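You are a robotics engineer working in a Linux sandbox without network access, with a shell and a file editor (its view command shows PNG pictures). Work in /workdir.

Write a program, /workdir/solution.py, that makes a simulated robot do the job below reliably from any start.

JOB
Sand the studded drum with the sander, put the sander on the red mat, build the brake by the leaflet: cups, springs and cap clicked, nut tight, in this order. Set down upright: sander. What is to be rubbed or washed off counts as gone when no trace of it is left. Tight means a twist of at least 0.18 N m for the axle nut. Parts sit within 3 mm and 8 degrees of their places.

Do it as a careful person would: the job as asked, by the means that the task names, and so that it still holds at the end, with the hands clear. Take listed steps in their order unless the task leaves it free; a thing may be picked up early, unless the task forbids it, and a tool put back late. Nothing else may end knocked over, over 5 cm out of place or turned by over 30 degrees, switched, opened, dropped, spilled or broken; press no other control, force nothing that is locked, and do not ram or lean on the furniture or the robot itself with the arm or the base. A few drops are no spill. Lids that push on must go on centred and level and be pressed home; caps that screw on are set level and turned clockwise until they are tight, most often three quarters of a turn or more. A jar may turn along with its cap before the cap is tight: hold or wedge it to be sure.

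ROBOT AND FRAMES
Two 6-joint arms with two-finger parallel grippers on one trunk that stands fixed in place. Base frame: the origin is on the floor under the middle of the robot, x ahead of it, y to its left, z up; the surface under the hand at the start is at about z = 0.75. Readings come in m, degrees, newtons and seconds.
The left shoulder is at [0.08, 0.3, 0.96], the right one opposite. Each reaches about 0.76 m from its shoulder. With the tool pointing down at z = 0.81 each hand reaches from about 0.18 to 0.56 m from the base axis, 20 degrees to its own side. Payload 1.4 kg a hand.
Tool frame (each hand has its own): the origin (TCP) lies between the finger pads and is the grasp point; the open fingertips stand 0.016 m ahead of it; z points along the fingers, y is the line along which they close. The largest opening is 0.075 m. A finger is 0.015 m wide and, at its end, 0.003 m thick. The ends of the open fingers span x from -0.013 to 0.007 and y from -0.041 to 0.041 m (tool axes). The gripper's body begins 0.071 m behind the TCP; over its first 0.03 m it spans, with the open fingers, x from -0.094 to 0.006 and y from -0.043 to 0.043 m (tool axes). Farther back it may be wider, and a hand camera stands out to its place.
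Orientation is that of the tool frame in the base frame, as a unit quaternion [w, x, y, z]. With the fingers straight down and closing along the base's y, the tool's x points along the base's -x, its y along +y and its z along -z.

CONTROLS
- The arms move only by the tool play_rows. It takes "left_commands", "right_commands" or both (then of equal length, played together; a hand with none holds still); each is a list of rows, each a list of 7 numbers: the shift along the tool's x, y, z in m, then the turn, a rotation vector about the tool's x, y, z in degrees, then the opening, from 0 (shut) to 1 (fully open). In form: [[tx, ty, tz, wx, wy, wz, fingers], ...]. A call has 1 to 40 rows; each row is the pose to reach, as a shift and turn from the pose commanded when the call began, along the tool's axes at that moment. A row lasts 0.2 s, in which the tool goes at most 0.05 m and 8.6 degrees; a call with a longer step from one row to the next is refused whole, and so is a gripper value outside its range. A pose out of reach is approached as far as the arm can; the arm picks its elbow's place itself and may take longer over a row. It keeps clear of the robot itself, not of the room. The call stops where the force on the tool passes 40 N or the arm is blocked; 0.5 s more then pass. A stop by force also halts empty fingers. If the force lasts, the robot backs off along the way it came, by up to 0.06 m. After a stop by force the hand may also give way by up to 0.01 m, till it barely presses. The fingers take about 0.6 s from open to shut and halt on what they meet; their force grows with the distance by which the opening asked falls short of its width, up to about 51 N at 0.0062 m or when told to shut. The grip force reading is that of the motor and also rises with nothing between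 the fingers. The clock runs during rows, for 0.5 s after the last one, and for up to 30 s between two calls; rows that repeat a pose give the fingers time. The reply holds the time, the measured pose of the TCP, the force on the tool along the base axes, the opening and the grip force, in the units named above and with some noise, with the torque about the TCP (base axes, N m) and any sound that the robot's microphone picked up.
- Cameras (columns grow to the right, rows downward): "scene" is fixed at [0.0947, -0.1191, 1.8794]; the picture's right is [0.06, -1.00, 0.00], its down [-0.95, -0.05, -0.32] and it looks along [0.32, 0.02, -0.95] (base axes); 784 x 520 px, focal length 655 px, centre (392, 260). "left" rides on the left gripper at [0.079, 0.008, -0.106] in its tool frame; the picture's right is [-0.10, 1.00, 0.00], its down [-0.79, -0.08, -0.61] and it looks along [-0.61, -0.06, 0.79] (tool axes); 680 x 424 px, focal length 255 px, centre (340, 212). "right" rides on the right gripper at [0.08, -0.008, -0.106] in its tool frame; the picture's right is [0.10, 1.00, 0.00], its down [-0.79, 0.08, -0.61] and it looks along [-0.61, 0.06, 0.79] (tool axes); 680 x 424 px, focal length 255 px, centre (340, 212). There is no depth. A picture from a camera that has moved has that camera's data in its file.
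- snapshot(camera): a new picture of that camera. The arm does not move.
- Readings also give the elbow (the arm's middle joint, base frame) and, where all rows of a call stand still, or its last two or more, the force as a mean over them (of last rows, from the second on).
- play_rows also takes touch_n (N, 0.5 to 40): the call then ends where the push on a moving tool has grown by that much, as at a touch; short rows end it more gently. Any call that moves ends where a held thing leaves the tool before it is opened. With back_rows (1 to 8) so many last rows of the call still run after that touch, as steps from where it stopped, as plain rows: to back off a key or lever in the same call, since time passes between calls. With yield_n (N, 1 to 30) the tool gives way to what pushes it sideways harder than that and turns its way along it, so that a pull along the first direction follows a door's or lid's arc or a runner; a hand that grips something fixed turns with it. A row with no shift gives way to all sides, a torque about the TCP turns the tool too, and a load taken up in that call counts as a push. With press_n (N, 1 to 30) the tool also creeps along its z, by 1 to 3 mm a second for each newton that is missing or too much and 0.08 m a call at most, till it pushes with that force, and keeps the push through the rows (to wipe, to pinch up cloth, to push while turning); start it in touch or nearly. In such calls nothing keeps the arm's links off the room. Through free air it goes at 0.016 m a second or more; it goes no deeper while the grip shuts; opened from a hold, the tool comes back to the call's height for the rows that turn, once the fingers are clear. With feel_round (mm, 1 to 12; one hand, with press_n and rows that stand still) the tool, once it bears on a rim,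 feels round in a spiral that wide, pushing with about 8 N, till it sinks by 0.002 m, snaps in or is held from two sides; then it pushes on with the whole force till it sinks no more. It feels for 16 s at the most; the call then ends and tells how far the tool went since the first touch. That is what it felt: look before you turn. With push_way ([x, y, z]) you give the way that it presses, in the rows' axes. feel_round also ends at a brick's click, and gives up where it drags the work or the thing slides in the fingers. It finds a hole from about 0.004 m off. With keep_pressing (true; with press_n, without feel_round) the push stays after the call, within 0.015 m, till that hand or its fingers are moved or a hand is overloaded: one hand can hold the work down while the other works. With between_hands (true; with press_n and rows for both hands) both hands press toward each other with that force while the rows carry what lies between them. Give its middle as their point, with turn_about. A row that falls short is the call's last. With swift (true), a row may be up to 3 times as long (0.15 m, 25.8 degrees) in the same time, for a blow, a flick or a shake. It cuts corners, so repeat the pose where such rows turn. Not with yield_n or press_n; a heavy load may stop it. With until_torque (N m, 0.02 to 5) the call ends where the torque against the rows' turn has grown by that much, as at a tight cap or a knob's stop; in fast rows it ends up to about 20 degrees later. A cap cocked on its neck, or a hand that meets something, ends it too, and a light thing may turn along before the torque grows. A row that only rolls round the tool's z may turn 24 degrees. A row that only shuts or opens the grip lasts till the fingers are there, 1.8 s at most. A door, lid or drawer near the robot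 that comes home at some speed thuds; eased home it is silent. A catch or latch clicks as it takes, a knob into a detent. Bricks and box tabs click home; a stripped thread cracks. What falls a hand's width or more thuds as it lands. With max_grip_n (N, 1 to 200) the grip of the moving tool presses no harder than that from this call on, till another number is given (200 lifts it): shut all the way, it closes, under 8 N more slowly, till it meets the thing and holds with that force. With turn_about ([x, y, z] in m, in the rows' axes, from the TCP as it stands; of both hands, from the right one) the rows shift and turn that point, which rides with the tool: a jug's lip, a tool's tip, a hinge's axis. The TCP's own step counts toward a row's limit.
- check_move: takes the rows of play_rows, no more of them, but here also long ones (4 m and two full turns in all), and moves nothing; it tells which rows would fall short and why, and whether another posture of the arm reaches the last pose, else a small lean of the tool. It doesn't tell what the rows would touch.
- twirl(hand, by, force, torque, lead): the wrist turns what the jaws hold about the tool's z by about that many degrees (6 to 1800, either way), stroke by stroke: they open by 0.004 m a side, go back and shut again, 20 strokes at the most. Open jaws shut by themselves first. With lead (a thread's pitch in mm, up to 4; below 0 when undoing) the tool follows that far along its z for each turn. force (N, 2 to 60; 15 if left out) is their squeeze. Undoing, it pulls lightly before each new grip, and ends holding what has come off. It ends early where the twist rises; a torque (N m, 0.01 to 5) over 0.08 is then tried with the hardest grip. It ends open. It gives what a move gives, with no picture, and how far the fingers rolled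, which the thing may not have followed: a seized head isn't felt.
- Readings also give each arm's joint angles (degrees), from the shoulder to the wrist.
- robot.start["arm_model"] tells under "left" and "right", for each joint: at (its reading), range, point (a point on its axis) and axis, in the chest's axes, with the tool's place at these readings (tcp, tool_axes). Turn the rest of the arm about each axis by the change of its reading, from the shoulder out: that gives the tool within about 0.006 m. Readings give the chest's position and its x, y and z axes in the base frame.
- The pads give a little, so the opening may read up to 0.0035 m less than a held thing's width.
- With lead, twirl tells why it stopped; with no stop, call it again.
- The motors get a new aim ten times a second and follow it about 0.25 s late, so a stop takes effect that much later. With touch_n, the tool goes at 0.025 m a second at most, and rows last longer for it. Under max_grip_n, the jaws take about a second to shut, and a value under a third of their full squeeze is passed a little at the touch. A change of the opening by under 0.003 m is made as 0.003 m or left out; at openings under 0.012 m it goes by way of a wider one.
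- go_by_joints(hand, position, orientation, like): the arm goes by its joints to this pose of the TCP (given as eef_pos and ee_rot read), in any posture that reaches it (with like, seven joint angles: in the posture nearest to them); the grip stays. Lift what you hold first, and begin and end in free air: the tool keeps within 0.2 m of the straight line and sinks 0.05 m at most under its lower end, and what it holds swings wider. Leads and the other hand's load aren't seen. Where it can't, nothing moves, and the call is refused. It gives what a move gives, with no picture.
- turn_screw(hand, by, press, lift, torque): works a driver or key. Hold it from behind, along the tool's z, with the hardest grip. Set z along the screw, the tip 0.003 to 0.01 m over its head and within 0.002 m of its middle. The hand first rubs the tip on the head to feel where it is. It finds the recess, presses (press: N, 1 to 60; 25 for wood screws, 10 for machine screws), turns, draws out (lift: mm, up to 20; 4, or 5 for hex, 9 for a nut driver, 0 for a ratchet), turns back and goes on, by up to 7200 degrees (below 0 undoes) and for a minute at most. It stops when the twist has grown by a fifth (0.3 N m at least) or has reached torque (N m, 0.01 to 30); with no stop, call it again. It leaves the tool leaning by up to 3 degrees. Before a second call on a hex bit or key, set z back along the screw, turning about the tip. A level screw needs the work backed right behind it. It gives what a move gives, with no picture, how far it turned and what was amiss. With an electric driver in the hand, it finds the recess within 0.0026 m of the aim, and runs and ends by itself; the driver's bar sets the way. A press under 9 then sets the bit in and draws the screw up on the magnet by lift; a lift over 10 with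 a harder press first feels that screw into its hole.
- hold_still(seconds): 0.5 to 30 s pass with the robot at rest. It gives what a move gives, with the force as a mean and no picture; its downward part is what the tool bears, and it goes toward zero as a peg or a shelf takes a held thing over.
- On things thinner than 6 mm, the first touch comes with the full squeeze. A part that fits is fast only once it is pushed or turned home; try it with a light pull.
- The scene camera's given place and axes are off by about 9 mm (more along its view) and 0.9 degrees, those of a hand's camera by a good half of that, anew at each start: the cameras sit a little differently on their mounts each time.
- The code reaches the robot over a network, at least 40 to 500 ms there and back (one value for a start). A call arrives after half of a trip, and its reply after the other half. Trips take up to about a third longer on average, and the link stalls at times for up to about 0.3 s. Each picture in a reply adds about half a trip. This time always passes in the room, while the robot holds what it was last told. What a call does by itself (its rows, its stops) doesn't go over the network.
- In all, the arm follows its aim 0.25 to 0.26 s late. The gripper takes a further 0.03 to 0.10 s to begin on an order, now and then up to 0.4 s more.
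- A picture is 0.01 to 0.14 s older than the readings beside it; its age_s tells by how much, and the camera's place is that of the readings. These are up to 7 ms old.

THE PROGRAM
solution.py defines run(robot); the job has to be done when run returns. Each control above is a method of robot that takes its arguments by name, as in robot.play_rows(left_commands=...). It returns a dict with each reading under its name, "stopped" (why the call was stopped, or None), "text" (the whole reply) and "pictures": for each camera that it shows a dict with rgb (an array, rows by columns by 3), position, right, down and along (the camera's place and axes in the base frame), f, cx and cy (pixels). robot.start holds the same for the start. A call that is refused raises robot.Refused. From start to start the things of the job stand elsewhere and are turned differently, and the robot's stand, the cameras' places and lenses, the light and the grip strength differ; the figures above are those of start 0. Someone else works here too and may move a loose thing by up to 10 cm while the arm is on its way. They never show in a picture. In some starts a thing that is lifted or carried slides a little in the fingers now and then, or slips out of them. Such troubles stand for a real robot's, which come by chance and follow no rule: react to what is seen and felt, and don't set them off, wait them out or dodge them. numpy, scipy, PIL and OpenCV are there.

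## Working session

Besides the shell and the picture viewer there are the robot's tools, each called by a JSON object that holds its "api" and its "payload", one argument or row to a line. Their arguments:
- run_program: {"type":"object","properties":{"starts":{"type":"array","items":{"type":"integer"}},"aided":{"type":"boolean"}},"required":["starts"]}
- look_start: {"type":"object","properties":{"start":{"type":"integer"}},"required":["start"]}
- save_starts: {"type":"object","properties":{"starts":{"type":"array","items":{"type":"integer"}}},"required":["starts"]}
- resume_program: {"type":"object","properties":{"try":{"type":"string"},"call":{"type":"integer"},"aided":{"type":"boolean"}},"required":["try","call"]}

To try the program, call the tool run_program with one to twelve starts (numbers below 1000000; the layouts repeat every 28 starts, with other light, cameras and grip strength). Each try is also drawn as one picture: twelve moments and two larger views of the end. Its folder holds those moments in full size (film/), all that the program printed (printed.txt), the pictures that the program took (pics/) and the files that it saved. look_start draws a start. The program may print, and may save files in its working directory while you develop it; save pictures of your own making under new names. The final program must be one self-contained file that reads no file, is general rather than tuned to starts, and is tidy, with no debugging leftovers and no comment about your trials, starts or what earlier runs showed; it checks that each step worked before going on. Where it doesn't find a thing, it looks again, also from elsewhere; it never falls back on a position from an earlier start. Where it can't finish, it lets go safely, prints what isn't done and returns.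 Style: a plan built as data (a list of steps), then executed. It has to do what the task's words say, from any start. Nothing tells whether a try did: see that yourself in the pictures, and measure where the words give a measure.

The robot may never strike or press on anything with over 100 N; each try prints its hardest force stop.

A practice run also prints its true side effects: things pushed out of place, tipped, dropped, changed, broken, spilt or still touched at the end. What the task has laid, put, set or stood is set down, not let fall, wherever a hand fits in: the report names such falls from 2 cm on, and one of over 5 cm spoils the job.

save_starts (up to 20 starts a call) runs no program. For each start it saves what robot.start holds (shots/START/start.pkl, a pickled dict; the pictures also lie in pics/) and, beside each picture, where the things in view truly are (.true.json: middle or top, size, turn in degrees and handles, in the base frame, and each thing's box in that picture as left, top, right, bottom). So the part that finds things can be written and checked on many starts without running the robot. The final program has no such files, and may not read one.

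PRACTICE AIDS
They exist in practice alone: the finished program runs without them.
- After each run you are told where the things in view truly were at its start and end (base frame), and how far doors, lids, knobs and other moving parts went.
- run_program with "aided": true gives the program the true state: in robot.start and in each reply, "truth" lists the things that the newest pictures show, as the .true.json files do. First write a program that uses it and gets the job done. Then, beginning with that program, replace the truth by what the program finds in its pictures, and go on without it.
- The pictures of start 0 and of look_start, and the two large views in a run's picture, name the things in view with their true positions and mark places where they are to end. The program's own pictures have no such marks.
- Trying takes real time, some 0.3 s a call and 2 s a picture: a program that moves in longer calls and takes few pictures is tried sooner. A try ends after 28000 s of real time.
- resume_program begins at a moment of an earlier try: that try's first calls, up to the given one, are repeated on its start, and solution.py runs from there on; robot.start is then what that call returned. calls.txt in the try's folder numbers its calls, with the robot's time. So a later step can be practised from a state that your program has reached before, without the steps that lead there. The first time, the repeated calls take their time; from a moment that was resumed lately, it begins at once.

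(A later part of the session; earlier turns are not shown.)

```bash
cd /workdir; cat src/p_find.py src/r_job.py
```

```text
# ---------------------------------------------------------------------------------------------
# Finding: a kind's paint is sought all over the bench, and the best places are tried by its edges.
# ---------------------------------------------------------------------------------------------

CELL_SIZE, PROBES = 3.0, 80


@functools.cache
def probes(kind, lie):
    """For each paint: points of a lying thing that have it, and points just round the thing."""
    points = apply(lying(kind, lie), kind.points)
    low, high = points[:, :2].min(0) - 12, points[:, :2].max(0) + 12
    plan = np.mgrid[low[0]:high[0]:1.5, low[1]:high[1]:1.5].reshape(2, -1).T
    distances, nearest = cKDTree(points[:, :2]).query(plan)
    around = np.c_[plan, points[nearest, 2]][(distances > 6) & (distances < 8)]
    ends = np.abs(kind.points[:, 0]) > kind.waist
    parts = {kind.paint: points[~ends], "dark": points[ends]} if ends.any() else {kind.paint: points}
    return {paint: [group[np.linspace(0, len(group) - 1, PROBES).astype(int)] for group in (part, around)]
            for paint, part in parts.items()}


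def lying(kind, lie):
    """A thing's pose with its middle over the origin; lie 0 is on the bench, 1 on a fixture."""
    return shift(*-apply(kind.lies[lie], kind.middle)[:2]) @ kind.lies[lie]


class View:
    """A picture from a known place. doubt: about that place, in degrees."""

    def __init__(self, picture, eye, hiders, doubt=0.5):
        self.picture, self.eye, self.hiders, self.doubt = picture, eye, hiders, doubt

    def uncovered(self, faces):
        """Which pixels are clear of some triangles."""
        faces, covered = apply(inv(self.eye), faces), np.zeros(self.picture.rgb.shape[:2], np.uint8)
        for corners in self.picture.project(faces[(faces[..., 2] > 5).all(1)]).clip(-9000, 9000).astype(np.int32):
            cv2.fillConvexPoly(covered, corners, 1)
        return cv2.dilate(covered, np.ones((5, 5), np.uint8)) == 0


class Search:
    """Looks for things within a box on the bench, given in some frame, in some views."""

    doubt = np.array([10, 10, 0.3, 0.05, 0.05, 8])   # about a place that the paint shows

    def __init__(self, frame, area, views, known=()):
        self.grid, self.size = frame @ shift(*area[0]), ((area[2] - area[0]) / CELL_SIZE).astype(int)
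        self.views, self.faces = [], [NO_FACES]
        for view in views:
            view.open = view.uncovered(view.hiders)
            view.weights = self.weights(view).astype(np.float32)
            weights = view.weights * self.chart(view, view.open, 0)
            if weights.sum() > 300:
                colours = np.log(view.picture.smooth + 8)
                view.colours = colours - np.median(self.chart(view, colours, 0)[weights > 0.2 * weights.max()], 0)
                self.views.append(view)
        self.fixtures, self.taken = np.zeros((2, *self.size), np.uint8)
        for thing in known:
            self.note(thing.kind, thing.pose)

    def note(self, kind, pose):
        """Takes a known thing into account."""
        faces, fixture = apply(pose, kind.shape.faces), kind in FIXTURES
        for corners in (apply(inv(self.grid), faces[faces[..., 2].min(1) < 50])[..., 1::-1] / CELL_SIZE).round():
            cv2.fillConvexPoly(self.fixtures if fixture else self.taken, corners.astype(np.int32), 1)
        if not fixture:
            self.faces.append(faces)
            for view in self.views:
                view.open &= view.uncovered(faces)

    def berths(self, kind):
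        """The ways in which a thing may rest: its lie, the height of its floor, and where it can do so."""
        roomy = ndimage.distance_transform_edt(1 - self.taken) * CELL_SIZE > min(np.ptp(kind.points[:, :2], axis=0).min() / 2, 10)
        return [(lie, 0, roomy & (self.fixtures == lie)) for lie in range(len(kind.lies))]

    def spots(self, view, height):
        """Maps (row, column, 1) of the grid at a height to the camera's frame."""
        return (inv(view.eye) @ self.grid @ shift(z=height))[:3, [0, 1, 3]] * [CELL_SIZE, CELL_SIZE, 1]

    def chart(self, view, image, height):
        lens = np.r_[np.c_[view.picture.focal * np.eye(2), view.picture.centre], [UP]]
        return cv2.warpPerspective(image.astype(np.float32), (lens @ self.spots(view, height))[:, [1, 0, 2]],
                                   tuple(self.size[::-1]), flags=cv2.INTER_LINEAR | cv2.WARP_INVERSE_MAP)

    def weights(self, view):
        """How sharply a view shows each place: pixels to the mm, up to 1."""
        depth = np.tensordot(self.spots(view, 0)[2], [*np.indices(self.size), np.ones(self.size)], 1)
        return np.where(depth > 50, view.picture.focal * np.sqrt(view.eye[2, 3] / depth.clip(50) ** 3), 0).clip(0, 1)

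    def candidates(self, kind, count):
        """The poses at which the paint best fills the thing and stays out of what is round it."""
        reach = np.linalg.norm(kind.points[:, :2] - kind.middle[:2], axis=1).max()
        margin = int((reach + 16) / CELL_SIZE) + 2

        @functools.cache
        def likeness(paint, view):
            mixes = [view.colours @ np.float32(PAINTS[name]) for name in paint.split()]
            return np.dstack([np.maximum.reduce(mixes).clip(0, 1) * view.open, view.open])

        @functools.cache
        def layer(paint, level):
            sums = sum(self.chart(view, likeness(paint, view), 6 * level) * view.weights[..., None] for view in self.views)
            patches = cv2.morphologyEx(sums[..., 0] / (sums[..., 1] + 0.15), cv2.MORPH_TOPHAT, np.ones((2 * margin - 7,) * 2))
            return np.pad(patches, margin)

        def mean(paint, points):
            cells = np.round(points / [CELL_SIZE, CELL_SIZE, 6] + [margin, margin, 0]).astype(int)
            return sum(layer(paint, level)[i:i + self.size[0], j:j + self.size[1]] for i, j, level in cells) / len(cells)

        def score(lie, pose):
            parts = [mean(paint, apply(pose, inside)) - mean(paint, apply(pose, around))
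                     for paint, (inside, around) in probes(kind, lie).items()]
            return np.clip(parts, 0, None).prod(0) ** (1 / len(parts))

        tries = [(lie, shift(z=floor) @ rz(yaw), where)
                 for lie, floor, where in self.berths(kind) for yaw in yaws_to_try(kind, kind.lies[lie])]
        scores = np.array([score(lie, pose) * where for lie, pose, where in tries], np.float32)
        found = []
        for _ in range(count):
            k, i, j = np.unravel_index(scores.argmax(), scores.shape)
            lie, pose, _ = tries[k]
            found.append((float(scores[k, i, j]), self.grid @ shift(i * CELL_SIZE, j * CELL_SIZE) @ pose @ lying(kind, lie)))
            alike = [other[:3, 0] @ pose[:3, 0] > 0.8 for _, other, _ in tries]
            near = int(reach / CELL_SIZE / 2) + 3
            scores[alike, max(i - near, 0):i + near + 1, max(j - near, 0):j + near + 1] = -1
        return found

    def clearest(self, kind, pose, count):
        points = apply(pose, kind.points[::len(kind.points) // 60])
        merits = []
        for view in self.views:
            seen = apply(inv(view.eye), points)
            shown = view.picture.shows(seen) & (view.picture.sample(view.picture.project(seen)[None], np.uint8(view.open))[0] > 0)
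            merits.append(shown.mean() ** 2 * view.picture.focal / np.linalg.norm(seen.mean(0)))
        return [self.views[k] for k in np.argsort(merits)[::-1][:count] if merits[k] > 0.2 * max(merits)]

    def tried(self, kind, pose):
        """A pose made exact by the edges in the clearest views, and the share of the edges that were met."""
        belief, met, count = Belief(), 0.0, 10
        thing, astray = Thing(belief, kind, pose, self.doubt), min(np.ptp(kind.points[:, :2], axis=0).max() / 10, 15)
        for view in self.clearest(kind, pose, 3):
            belief.reset(view, [2, 2, 2] + [view.doubt] * 3)
            camera = functools.partial(belief.stepped, key=view, pose=view.eye, pivot=view.eye)
            reach, astray = view.picture.focal * (view.doubt / 40 + astray / np.linalg.norm((view.eye - pose)[:3, 3])), 0
            fit = belief.fit(view.picture, camera, [thing.sight], np.concatenate([view.hiders, *self.faces]), round(reach))
            belief.accept(fit)
            if kind is SPRING:
                unroll(thing, view.picture, camera(belief.mean)[0], thing.pose, np.concatenate([view.hiders, *self.faces]))
            met, count = met + fit.scores[0] * fit.counts[0] * np.exp(-fit.surprise ** 2 / 100), count + fit.counts[0]
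        return met / count, thing.pose

    def find(self, kinds, count=4):
        """The best find of one of some kinds, as its merit, kind and pose."""
        finds = [(paint, kind, pose) for kind in kinds for paint, pose in self.candidates(kind, count * kind.faint)]
        best = max(paint for paint, _, _ in finds)
        tries = [(paint + 0.2 * (kind.faint - 1), kind, *self.tried(kind, pose @ nearby))
                 for paint, kind, pose in finds if paint >= 0.6 * best / kind.faint for nearby in kind.nearby]
        paint, kind, edges, pose = max(tries, key=lambda found: found[0] + 2 * found[2])
        self.last = sorted([(round(t[0], 2), round(float(t[2]), 2)) for t in tries], key=lambda t: -t[0] - 2 * t[1])[:3]
        return paint + 2 * edges, kind, pose


class Rummage(Search):
    """Looks for a thing that may have come down askew and on top of others."""

    doubt = np.array([10, 10, 4, 8, 8, 8])

    def __init__(self, spot, views, known, name):
        super().__init__(shift(*spot[:2]), box(-120, 120, -120, 120), views, [thing for thing in known if thing.kind.name == name])
        self.faces += [apply(thing.pose, thing.kind.shape.faces) for thing in known]
        spindle = np.concatenate([NO_FACES] + [apply(thing.pose, SPINDLE.faces) for thing in known if thing.kind is PLATE])
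        for view in self.views:
            view.open &= view.uncovered(spindle)
        points = np.concatenate([apply(inv(self.grid) @ thing.pose, thing.kind.points) for thing in known])
        self.tops = np.zeros(self.size + 2)
        np.maximum.at(self.tops, tuple(np.clip(points[:, :2] / CELL_SIZE + 1.5, 0, self.size + 1).astype(int).T), points[:, 2])
        self.tops = self.tops[1:-1, 1:-1]

    def berths(self, kind):
        highest = ndimage.maximum_filter(self.tops, int(np.ptp(kind.points, axis=0).max() / CELL_SIZE))
        lowest = ndimage.minimum_filter(self.tops, 5)
        return [(0, floor, (highest > floor - 4) & (lowest < floor + 8)) for floor in np.arange(0, min(highest.max(), 140) + 4, 6)]


def yaws_to_try(kind, lie):
    if len(kind.turns) > 6 or kind in (PLATE, DRUM):
        return [0]
    if kind is LEAFLET:
        return np.arange(-66, 67, 6)   # it faces the robot
    return np.arange(0, 360 / (len(kind.turns) if lean(lie) < 1 else 1), 15)


# ---------------------------------------------------------------------------------------------
# The steps of the job. Each can be begun again after a mishap, and checks its own result.
# ---------------------------------------------------------------------------------------------


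def sand_drum(cell):
    drum, rusty, tried = cell.the(DRUM), EIGHTHS, {angle: [] for angle in EIGHTHS}
    if cell.setbacks >= 2 or distance_from(nearer_hand(cell, drum), drum) > SANDING_REACH:
        empty_hands(cell)
        bring_drum_near(cell, drum)
    outward = heading(drum.pose[:3, 3] - shoulder(nearer_hand(cell, drum).side))
    hand = fetch(cell, cell.the(SANDER), shift(*drum.pose[:2, 3], 100) @ rz(outward) @ spins(4), 10).hand
    for _ in range(6):
        rusty = rusty_ones(cell, hand, drum, rusty)
        if not len(rusty):
            return
        for angle in rusty:
            with contextlib.suppress(NoWay):
                rub(cell, hand, drum, angle, tried[angle])
    raise Failed("some rust is left on the drum")


def put_sander_on_mat(cell):
    sander, mat = cell.the(SANDER), cell.the(MAT)
    leg = fetch(cell, sander, mat.pose @ shift(z=5) @ spins(24))
    set_down(cell, leg.hand, leg.target)
    if np.linalg.norm((sander.pose - mat.pose)[:2, 3]) > 15:
        raise Failed("the sander is not on the mat")


def seated_pose(cell, seat):
    """Of a seat's poses, the one nearest to its thing."""
    return min(seat.poses, key=functools.partial(twist, inv(cell.plate.pose) @ cell.fitted[seat].pose))


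def off_seat(cell, seat, pressed):
    """How far a fitted thing is from its seat, as a share of what is allowed; before it is pressed it may sit higher."""
    thing, pose = cell.fitted[seat], cell.plate.pose @ seated_pose(cell, seat)
    off = apply(thing.pose, thing.kind.middle) - apply(pose, thing.kind.middle)
    LOG("sits", off, lean(inv(pose) @ thing.pose), TT(thing))
    if seat.captive:
        return max(off[2], 0) / (4 if seat.deep else 2.9 if pressed else seat.entry + 4)
    tilt = lean(inv(pose) @ thing.pose) / (30 if thing.kind is SPRING else 8 if pressed else 15)
    return max(tilt, np.linalg.norm(off) / 2.9 if pressed else max(np.hypot(*off[:2]) / 3.5, abs(off[2]) / (seat.entry + 1)))


def check_seat(cell, hand, seat, pressed=True):
    """Makes sure that a thing is in its seat; where one picture leaves doubt, others are taken from other sides."""
    thing = cell.fitted[seat]
    things = list(dict.fromkeys([*cell.marks, thing]))
    heights = np.arange(0, seat.entry + 1, 3) if seat.forces else ()
    if cell.look(hand, things, heights=heights) and off_seat(cell, seat, pressed) < (0.7 if pressed else 1):
        return
    thing.loosen([0, 0, 4, 0, 0, 0] if seat.captive else ASTRAY)
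    sightings = 0
    for _, pose in itertools.islice(outlooks(cell, hand, apply(thing.pose, thing.kind.middle)), 3):
        with contextlib.suppress(NoWay):
            cell.travel(hand, pose)
            sightings += cell.look(hand, things, heights=heights)
    if sightings < 2 and seat.captive:
        return
    if sightings < 2 or off_seat(cell, seat, pressed) >= 1:
        del cell.fitted[seat]
        if sightings < 2:
            raise Lost(thing, "is not in its seat")
        if thing.kind is CYLINDER:
            put_aside(cell, thing)
        raise Failed(f"the {thing.kind.name} sat askew")


def insert(cell, seat, thing):
    """Brings a loose part to its seat and lets it go there; gives the hand that did it."""
    leg = fetch(cell, thing, cell.plate.pose @ seat.poses, seat.entry + seat.clear)
    hand, goal, clicks = leg.hand, inv(cell.plate.pose) @ leg.target, leg.hand.clicks
    held = within_reach(cell, hand, leg.target, (leg.grasp.above, seat.entry + seat.clear), seat.point)
    Insertion(cell, thing, seat, inv(cell.plate.pose) @ held, leg.grasp.above).run()
    if seat.forces and hand.clicks == clicks and not (seat.clicks and leg.grasp.above):
        bear_down(hand, seat.forces[:3])
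    if hand.clicks > clicks:
        cell.clicked.add(thing)
    height = (inv(cell.plate.pose @ goal) @ thing.pose)[2, 3]
    let_go(hand, seat.spare)
    cell.fitted[seat] = thing
    thing.put(goal, JUST_SEATED + [0, 0, max(height, 0), 5 * (seat.kind is SPRING), 0, 0], cell.plate)
    cell.back_off(hand, 40)
    return hand


def has_entered(cell, seat, thing):
    """Whether a thing is so far down the spindle that it needs no more than a press."""
    return height_on_spindle(cell, thing) - seat.poses[0, 2, 3] < (seat.entry - seat.bite if seat.forces else 2.5)


def press_home(cell, hand, seat):
    """Presses a thing till it clicks or, if it is not made to click, till it is seen to be home."""
    thing = cell.fitted[seat]
    for count, allowed in enumerate((0, 0.55, 0.55, 0.7, 0.9)):
        if thing in cell.clicked:
            cell.look(hand, [*cell.marks, thing])
            return
        check_seat(cell, hand, seat, False)
        if not seat.clicks and off_seat(cell, seat, True) < allowed:
            return
        if count and seat.captive and not has_entered(cell, seat, thing):
            del cell.fitted[seat]
            break
        if count < 4:
            clicks = sum(each.clicks for each in cell.hands)
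            hand = press(cell, thing, cell.plate.pose @ seated_pose(cell, seat), seat.forces)
            if not hand:
                break
            play = [0, 0, 1, 5 * (seat.kind is SPRING), 0, 0] if seat.clicks else [0, 0, 3, 2, 2, 0]
            thing.put(seated_pose(cell, seat), JUST_SEATED + play, cell.plate)
            if sum(each.clicks for each in cell.hands) > clicks:
                cell.clicked.add(thing)
    if seat.clicks:
        del cell.fitted[seat]
    raise Failed(f"the {thing.kind.name} does not go home")


def fit(cell, seat):
    hand = nearer_hand(cell, cell.plate)
    if seat not in cell.fitted:
        drum = cell.the(DRUM).pose
        thing = min((thing for thing in cell.things if thing.kind is seat.kind and thing not in cell.fitted.values()),
                    key=lambda thing: (not thing.holder, height_on_spindle(cell, thing), np.linalg.norm((thing.pose - drum)[:2, 3])))
        if seat.captive and thing.holder not in cell.hands and has_entered(cell, seat, thing):   # it has slipped in
            thing.put(seat.poses[0], JUST_SEATED, cell.plate)
            cell.fitted[seat] = thing
        else:
            hand = insert(cell, seat, thing)
    (press_home if seat.forces else check_seat)(cell, hand, seat)


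def bring_drum_near(cell, drum):
    goal = lifting_place(cell, drum)
    for thing, gap in in_the_way(cell, drum, goal[None, :2, 3]).items():
        if gap[0] < 10 and movable(cell, thing):
            put_aside(cell, thing, goal[:2, 3])
    slide_drum(cell, drum, goal)


def fit_drum(cell, seat):
    drum = cell.the(DRUM)
    for _ in range(4):
        plan = carry_plan(cell, drum, drum.pose @ DRUM.turns, np.zeros(4))
        if plan:
            break
        bring_drum_near(cell, drum)
    else:
        raise Failed("the drum cannot be brought within reach of both hands")
    place, grasps, goal = plan
    goal = inv(cell.plate.pose) @ goal
    try:
        yoke = take_drum(cell, drum, place, grasps)
        yoke.bear((5, 9, 11))
        yoke.settle(shift(z=25) @ yoke.place, (8, 6, 2), 10)
        Lowering(cell, drum, seat, goal).run()
        yoke.bear((7, 3, 0))
    except Failed:
        leave_drum(cell, drum, shift(*drum.pose[:2, 3]) @ rz(heading(drum.pose[:3, 0])), None, JUST_FOUND)
        raise
    turned = rz(heading((inv(cell.plate.pose @ goal) @ drum.pose)[:3, 0]))
    leave_drum(cell, drum, goal @ turned, cell.plate, [0.5, 0.5, 1.5, 0.3, 0.3, 3])
    cell.fitted[seat] = drum
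    cell.look(cell.hands[0], [drum])
    check_seat(cell, cell.hands[1], seat)


def tighten_nut(cell, seat):
    if seat not in cell.fitted and height_on_spindle(cell, cell.the(NUT)) > NUT_START + 1.5:
        fit(cell, seat)
    try:
        tighten(cell, cell.the(NUT))
    except Lost:
        cell.fitted.pop(seat, None)
        raise


# ---------------------------------------------------------------------------------------------
# The plan, and its execution.
# ---------------------------------------------------------------------------------------------

ANY_WAY, ACROSS = spins(24), rz([90, -90])
CLICK = {"forces": (14, 20, 25, 30), "clicks": True}
THREAD_START = Seat(NUT, shift(z=NUT_START) @ ANY_WAY, 5.4, bite=7, spare=8)


@dataclass
class Step:
    words: str
    action: object
    seat: Seat = None

    def do(self, cell):
        self.action(cell, *[self.seat] if self.seat else [])


PLAN = [
    Step("find the things", survey),
    Step("sand the drum", sand_drum),
    Step("put the sander on the red mat", put_sander_on_mat),
    Step("set the wheel cylinder in its pocket", fit, Seat(CYLINDER, shift(POCKET, 0, DECK) @ ACROSS, 4.2, doubt=3.0)),
    *(Step(f"lay the {kind.name} on its pins", fit, Seat(kind, shift(z=SHOE_WEB)[None], 11, point=(0, side * HOLD_DOWN[1], 0)))
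      for kind, side in ((RIGHT_SHOE, -1), (LEFT_SHOE, 1))),
    *(Step(f"click the {name} cup on", fit,
           Seat(CUP, shift(0, side * HOLD_DOWN[1], SHOE_WEB + 2.1) @ ANY_WAY, 7.8, slack=4, brink=3, **CLICK))
      for name, side in (("right", -1), ("left", 1))),
    *(Step(f"click the {name} spring in", fit,
           Seat(SPRING, shift(side * SPRING_HOLE[0], 0, SHOE_WEB + 7.3) @ ACROSS, 7.5, point=(0, 0, -13), slack=4, **CLICK))
      for name, side in (("far", 1), ("near", -1))),
    Step("slide the inner bearing down the spindle", fit,
         Seat(BEARING, shift(z=COLLAR_TOP) @ ANY_WAY, SHOULDER_TOP - COLLAR_TOP, 32, captive=True)),
    Step("slide the spacer down the spindle", fit,
         Seat(SPACER, shift(z=COLLAR_TOP + 12) @ ANY_WAY, SHOULDER_TOP - COLLAR_TOP - 12, 32, captive=True)),
    Step("lower the drum over the shoes", fit_drum, Seat(DRUM, shift(z=DRUM_FOOT) @ ANY_WAY, 44, 85, (0, 0, 40), captive=True)),
    Step("press the outer bearing into the hub", fit,
         Seat(BEARING, shift(z=127) @ ANY_WAY, 11.5, 32, bite=1.7, forces=(10, 18, 25, 29, 29), spare=8, captive=True)),
    Step("lay the washer on", fit, Seat(WASHER, shift(z=139) @ ANY_WAY, 17.4, 15, spare=8, captive=True)),
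    Step("set the nut on the spindle", fit, THREAD_START),
    Step("tighten the nut", tighten_nut, THREAD_START),
    Step("click the cap on", fit, Seat(CAP, shift(z=133) @ ANY_WAY, 6, 35, spare=8, **CLICK)),
]
ATTEMPTS = 14
MISHAPS = (Failed, ArithmeticError, LookupError, ValueError)   # also pictures or readings that cannot be reckoned with


def free_hands(cell):
    for hand in cell.hands:
        if not hand.parked:
            hand.weight *= bool(hand.held)
            hand.relax()
            if not hand.held and hand.jaws == 0:
                hand.play([hand.aim], hand.opening + 10)
            cell.back_off(hand, 40 * (cell.room(hand).free(hand.pose[None], hand.opening)[0] < WAY_MARGIN))


def empty_hands(cell):
    for hand in cell.hands:
        if hand.held:
            put_aside(cell, hand.held)


def recover(cell, failure):
    """Frees the hands, finds what was lost, sets down what is held and sets up what has tipped over."""
    free_hands(cell)
    for thing in list(cell.lost):
        find_again(cell, thing)
        cell.lost.remove(thing)
    if not isinstance(failure, Lost):
        empty_hands(cell)
    for thing in cell.things:
        if thing.kind in TIPPED:
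            empty_hands(cell)
            stand_up(cell, thing)


def carry_out(cell, step):
    """Does a step, beginning it again after a mishap; raises the last one if it cannot be done."""
    failure = None
    for cell.setbacks in range(ATTEMPTS):
        try:
            if failure:
                recover(cell, failure)
            return step.do(cell)
        except MISHAPS as error:
            failure = error
            print(f"{step.words}: {failure}")
            LOG("FAILED", step.words, failure, WHERE())
            if isinstance(failure, Hopeless):
                break
            if isinstance(failure, Lost):
                cell.lost.add(failure.thing)
    raise failure


def run(robot):
    cell = Cell(robot)
    for number, step in enumerate(PLAN):
        try:
            carry_out(cell, step)
        except MISHAPS:
            with contextlib.suppress(*MISHAPS):
                free_hands(cell)
                empty_hands(cell)
            print("Not done:", "; ".join(step.words for step in PLAN[number:]))
            break
    else:
        print("The job is done.")
    with contextlib.suppress(*MISHAPS):
        cell.park_all()
```

```bash
cd /workdir; ls runs/094_start207; ls runs/094_start207/pics | tail -40; cat runs/094_start207/printed.txt; tail -30 runs/094_start207/calls.txt | cut -c1-200
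```

```text
calls.txt
film
film.png
pics
printed.txt
solution.py
896_left.json
896_left.png
911_left.json
911_left.png
913_left.json
913_left.png
915_left.json
915_left.png
928_left.json
928_left.png
931_right.json
931_right.png
933_right.json
933_right.png
940_right.json
940_right.png
942_right.json
942_right.png
946_right.json
946_right.png
951_right.json
951_right.png
955_right.json
955_right.png
959_left.json
959_left.png
961_left.json
961_left.png
971_left.json
971_left.png
973_left.json
973_left.png
976_left.json
976_left.png
982_left.json
982_left.png
990_left.json
990_left.png
992_left.json
992_left.png
click the far spring in: the spring is not where it should be
click the cap on: the cap is not where it should be
click the cap on: the cap is nowhere to be seen
Not done: click the cap on
1184 1976.8 s snapshot
1185 1979.5 s play_rows
1186 1979.6 s snapshot
1187 1983.7 s play_rows
1188 1983.8 s snapshot
1189 1988.0 s play_rows
1190 1988.2 s snapshot
1191 1996.7 s play_rows
1192 1996.8 s snapshot
1193 2002.6 s play_rows
1194 2002.8 s snapshot
1195 2007.2 s play_rows
1196 2007.3 s snapshot
1197 2011.8 s play_rows
1198 2012.0 s snapshot
1199 2014.8 s play_rows
1200 2014.9 s snapshot
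1201 2019.3 s play_rows
1202 2019.5 s snapshot
1203 2025.4 s play_rows
1204 2025.5 s snapshot
1205 2030.7 s play_rows
1206 2037.0 s play_rows
1207 2037.2 s snapshot
1208 2043.7 s play_rows
1209 2043.9 s snapshot
1210 2048.0 s play_rows
1211 2048.1 s snapshot
1212 2053.1 s play_rows
1213 2053.3 s snapshot
```

```bash
cd /workdir; ls runs/094_start207/pics/*.png | sort -V | tail -62 | xargs -n1 basename | tr '\n' ' '; cat tmp/pic.py; cat tmp/b; cat src/dev0.py src/dev1.py
```

```text
873_right.png 878_right.png 890_right.png 894_left.png 896_left.png 911_left.png 913_left.png 915_left.png 928_left.png 931_right.png 933_right.png 940_right.png 942_right.png 946_right.png 951_right.png 955_right.png 959_left.png 961_left.png 971_left.png 973_left.png 976_left.png 982_left.png 990_left.png 992_left.png 1025_left.png 1057_left.png 1088_left.png 1120_left.png 1151_left.png 1184_left.png 1200_left.png 1202_left.png 1204_left.png 1208_left.png 1216_left.png 1218_left.png 1220_scene.png 1222_left.png 1225_right.png 1227_scene.png 1229_left.png 1231_left.png 1233_left.png 1235_left.png 1237_left.png 1239_left.png 1242_right.png 1244_right.png 1246_right.png 1248_right.png 1250_scene.png 1252_left.png 1254_left.png 1256_left.png 1258_left.png 1260_left.png 1262_left.png 1264_left.png 1267_right.png 1269_right.png 1271_right.png 1273_scene.png from tools import *
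run=sys.argv[1]; want=[int(x) for x in sys.argv[2].split(',')]; n=0; ims=[]
for name,kw,r in calls(run):
    if name in('view','overlay','start'): continue
    n+=1
    if n in want and name=='snapshot':
        p=r['pictures'][kw['camera']]; im=unpack(p)['rgb'][...,::-1].copy(); print(n,kw,p['position'],p['along']); ims.append(cv2.resize(im,(640,424)))
    if n>max(want): break
mont(ims,'tmp/m1.png',min(2,len(ims)))
#!/bin/bash
# tmp/b upto [run n]...
cd /workdir; U=$1; shift; R=""; while [ -n "$2" ]; do R="$R('$1',$2),"; shift; shift; done; echo "UPTO=$U; RESUME=[$R]" > tmp/par.py; tmp/build.sh tmp/run17.py tmp/par.py; python tmp/final.py tmp/fin.py; python tmp/lint.py tmp/fin.py
import numpy as np, time, pickle
from scipy.spatial.transform import Rotation as Rot
import cv2
def quat2R(q): return Rot.from_quat([q[1],q[2],q[3],q[0]]).as_matrix()
def R2quat(R):
    q=Rot.from_matrix(R).as_quat(); return [q[3],q[0],q[1],q[2]]
def rx(a): return Rot.from_euler('x',a,degrees=True).as_matrix()
def ry(a): return Rot.from_euler('y',a,degrees=True).as_matrix()
def rz(a): return Rot.from_euler('z',a,degrees=True).as_matrix()
DOWN=np.diag([-1.,1,-1])
def tool(yaw=0,pitch=0,roll=0): return rz(yaw)@ry(-pitch)@DOWN@rz(roll)
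def ik(side,p,R):
    s=1 if side=='left' else -1
    W=np.asarray(p)-0.1664*R[:,2]-0.044*R[:,0]-np.array([0.06,0.3*s,0.96])
    a=np.degrees(np.arctan2(W[1],W[0])); Rl=rz(-a)@R
    z=Rl[:,2]; S=np.degrees(np.arctan2(z[0],z[2]))%360
    M=ry(-S)@Rl
    b=np.degrees(np.arctan2(-M[1,2],M[2,2]))
    N=rx(-b)@M; c=np.degrees(np.arctan2(N[1,0],N[0,0]))
    r=np.hypot(W[0],W[1])-0.02-0.074*np.sin(np.radians(S)); h=W[2]-0.074*np.cos(np.radians(S))
    d=np.hypot(r,h); l1,l2=0.264,0.2523
    cs=(d*d-l1*l1-l2*l2)/(2*l1*l2)
    if abs(cs)>1: return None
    e=np.degrees(np.arccos(cs))
    q2=np.degrees(np.arctan2(r,h)-np.arctan2(l2*np.sin(np.radians(e)),l1+l2*np.cos(np.radians(e))))
    q3=e+13.78
    return np.array([-s*a,q2,q3,S-q2-q3,90-s*b,-s*c])
def fk(side,q):
    s=1 if side=='left' else -1
    a,q2,q3,q4,b,c=-s*q[0],q[1],q[2],q[3],s*(90-q[4]),-s*q[5]
    S=q2+q3+q4; e=np.radians(q2+q3-13.78); t=np.radians(q2); u=np.radians(S)
    r=0.02+0.264*np.sin(t)+0.2523*np.sin(e)+0.074*np.sin(u); h=0.264*np.cos(t)+0.2523*np.cos(e)+0.074*np.cos(u)
    R=rz(a)@ry(S)@rx(b)@rz(c)
    return np.array([0.06,0.3*s,0.96])+rz(a)@[r,0,h]+R@[0.044,0,0.1664],R
def lookpose(side,target,dist,elev,az=None,roll=0,off=15):
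    s=1 if side=='left' else -1
    if az is None: az=np.degrees(np.arctan2(target[1]-0.3*s,target[0]-0.06))
    R=tool(az,elev+off-38,roll)
    ray=R@np.array([-np.sin(np.radians(38-off)),0,np.cos(np.radians(38-off))])
    c=np.array(target)-dist*ray
    return c-R@np.array([0.079,0.008*s,-0.106]),R
LOG=[]
def strip(r): return {k:v for k,v in r.items() if k not in('pictures','text')}
class Arm:
    def __init__(s,robot,side):
        s.robot=robot; s.side=side; s.last=robot.start
        s.p=np.array(robot.start[side+'_eef_pos']); s.R=quat2R(robot.start[side+'_ee_rot']); s.g=1.0
    def meas(s): return np.array(s.last[s.side+'_eef_pos']),quat2R(s.last[s.side+'_ee_rot'])
    def go(s,p,R=None,g=None,v=0.04,w=8,hold=0,tag='',**kw):
        R=s.R if R is None else R; g=s.g if g is None else g
        d=s.R.T@(np.array(p)-s.p); rv=Rot.from_matrix(s.R.T@R).as_rotvec(degrees=True)
        n=max(1,int(np.ceil(max(np.linalg.norm(d)/v,np.linalg.norm(rv)/w))))
        rows=[list(d*k/n)+list(rv*k/n)+[g] for k in range(1,n+1)]
        rows+= [rows[-1]]*hold
        r=s.robot.play_rows(**{s.side+'_commands':[[float(x) for x in q] for q in rows]},**kw)
        s.last=r; s.p=np.array(p,float); s.R=R; s.g=g
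        LOG.append(dict(kind='go',tag=tag,side=s.side,p=s.p,R=s.R,g=g,r=strip(r)))
        return r
    def joints(s,p,R,tag=''):
        r=s.robot.go_by_joints(hand=s.side,position=[float(x) for x in p],orientation=[float(x) for x in R2quat(R)])
        s.last=r; s.p=np.array(p,float); s.R=R
        LOG.append(dict(kind='joints',tag=tag,side=s.side,p=s.p,R=s.R,g=s.g,r=strip(r)))
        return r
    def snap(s,tag=''):
        r=s.robot.snapshot(camera=s.side); LOG.append(dict(kind='snap',tag=tag,side=s.side,p=s.p,R=s.R,g=s.g,r=strip(r),pic=r['pictures'][s.side])); return r
def save(): pickle.dump(LOG,open('log.pkl','wb'))
```

View /workdir/runs/094_start207/film.png

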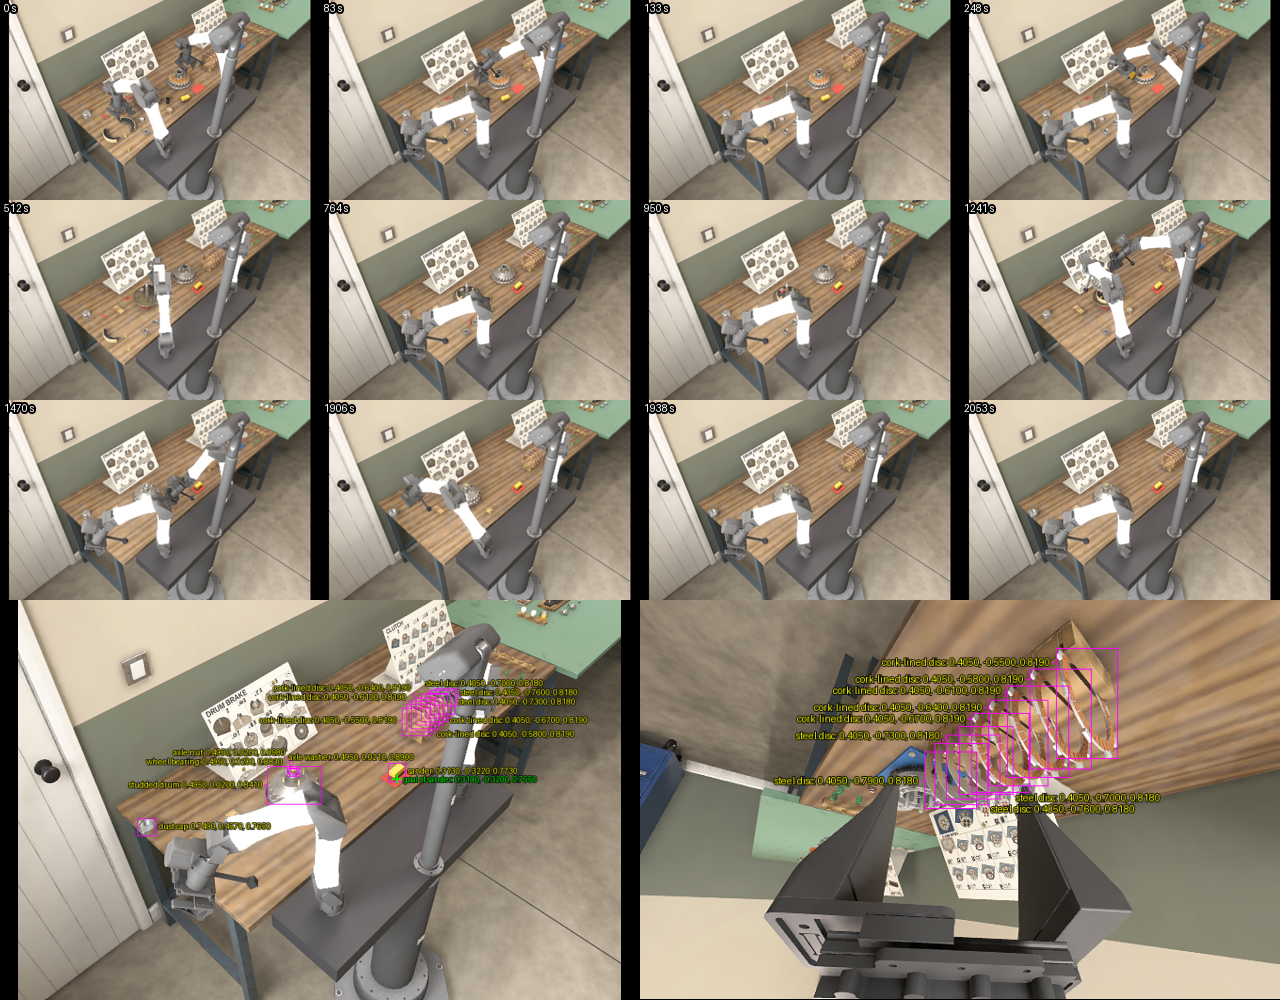

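```bash
cd /workdir; cat > tmp/mm.py <<'E'
import sys,cv2,numpy as np,glob
run=sys.argv[1]; ns=sys.argv[2].split(','); cols=int(sys.argv[3]) if len(sys.argv)>3 else 3
ims=[]
for n in ns:
    f=glob.glob(f'runs/{run}/pics/{int(n):03d}_*.png')[0]; im=cv2.resize(cv2.imread(f),(600,375)); cv2.putText(im,f.split('/')[-1],(5,20),0,0.7,(0,255,255),2); ims.append(im)
while len(ims)%cols: ims.append(ims[0]*0)
cv2.imwrite('tmp/m1.png',np.vstack([np.hstack(ims[i:i+cols]) for i in range(0,len(ims),cols)]))
E
python tmp/mm.py 094_start207 1200,1202,1204,1208,1216,1218,1220,1222,1229; ls tmp | head -200 | tr '\n' ' '; cat tmp/run17.py
```

```text
PAR.pkl V.pkl a.py acc_left.png acc_right.png b ba.py blk.py blk.txt build.sh cal.pkl calfit.py crops.py cy.py d1.txt d2.txt dcal.pkl dcal0.py dcal1.py dry.py dry2.py dryA.txt dryB.txt e ed.py er.py exp1.py feas.py feas2.py fin.py final.py final_094.py fing.pkl fing.py fitp.py fr.py harness.py he.py held hs.py hs2.py hubv.py j4.py joint.py joint2.py joint3.py last.sh lay.py leaflets.json lg lg.sh lg2.sh lint.py m1.png m2.png mm.py models.py mont.py o0.txt o1 o1.txt o2 o2.txt off.py old_k_moves.py ov.py paints.pkl par.py parts.py pic.py pl_inl.py plate.pkl plate.py raw.py reach.py reach2.py rect.py redo.py ref.py ref2.py rep.py replay.py rp.py run1.py run10.py run11.py run12.py run13.py run14.py run15.py run16.py run17.bak run17.py run2.py run3.py run4.py run5.py run6.py run7.py run8.py run9.py sets.py slips.py sp.py stops.py sv.py t1.py t10.py t100.py t101.py t102.py t103.py t104.py t105.py t11.py t2.py t3.py t4.py t5.py t6.py t7.py t72.py t8.py t80.py t81.py t82.py t82a.log t82b.log t83.py t84.py t9.py t90.py t91.py t92.py t93.py t94.py tf.py tools.py tp.py tr.py two.py two2.py v1.py v2.py v3.py v4.py v5.py vw.py w1.txt w2.txt why.py why2.py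 def check_found(cell,T):
    o=[]
    for th in cell.things:
        c=[(np.linalg.norm(apply(th.pose,K.middle)-apply(q,K.middle)),min(np.linalg.norm(pose_step(inv(th.pose@u)@q)[3:]) for u in K.turns)) for K,q in map(truth_pose,T) if K is th.kind]
        if c: d,a=min(c); o.append(f'{d:.0f}' if d<12 and a<15 else f'{th.kind.name}!{d:.0f}/{a:.0f}')
    W=truth_pose(next(t for t in T if t['name']=='axle washer'))[1]@rz(90)@shift(180,35,-12)
    LOG('CHECK',pose_step(inv(W)@cell.plate.pose)[[0,1,5]],*o)
def run(robot):
    import glob
    robot=start_dev(robot); T=list(robot.truth or []); V0=View.__init__
    def wrapped(f):
        def g(s): p=f(s); T.extend(robot.truth or []); return p
        return g
    Hand.snapshot=wrapped(Hand.snapshot); Watcher.snapshot=wrapped(Watcher.snapshot)
    def vi(s,p,eye,hiders,doubt=.5): V0(s,p,eye,hiders,doubt); robot.note('view',dict(eye=eye,hiders=hiders.astype(np.float32),doubt=doubt))
    View.__init__=vi
    if robot.start['clock']>0:
        def gap(c):
            r=max((h.reply for h in c.hands),key=lambda r:r['clock']); return sum(np.abs(np.subtract(r[k],robot.start[k])).sum() for k in ('left_eef_pos','right_eef_pos'))+abs(r['clock']-robot.start['clock'])/300
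        cell,n=min(((load_state(robot,glob.glob(f'/workdir/runs/{a}*/state_{n}.pkl')[0]),n) for a,n in RESUME),key=lambda c:gap(c[0])); _DBG['n']=n; LOG('resumed',n,f'{gap(cell):.3f}')
    else: cell=Cell(robot); cell.step=0
    try:
        for k in range(cell.step,UPTO+1 if UPTO>=0 else cell.step-UPTO):
            LOG('STEP',k,PLAN[k].words,'t',cell.hands[0].reply['clock'] if hasattr(cell.hands[0],'reply') else 0,'cpu',_time.process_time())
            carry_out(cell,PLAN[k]); cell.step=k+1; save_state(cell,f'before {k+1}')
            if k==0 and T: check_found(cell,T)
        cell.park_all(); LOG('END ok')
    except Failed as e: LOG('END failed',k,e)
    except Exception: LOG('END crash',_tb.format_exc()[-900:])
```

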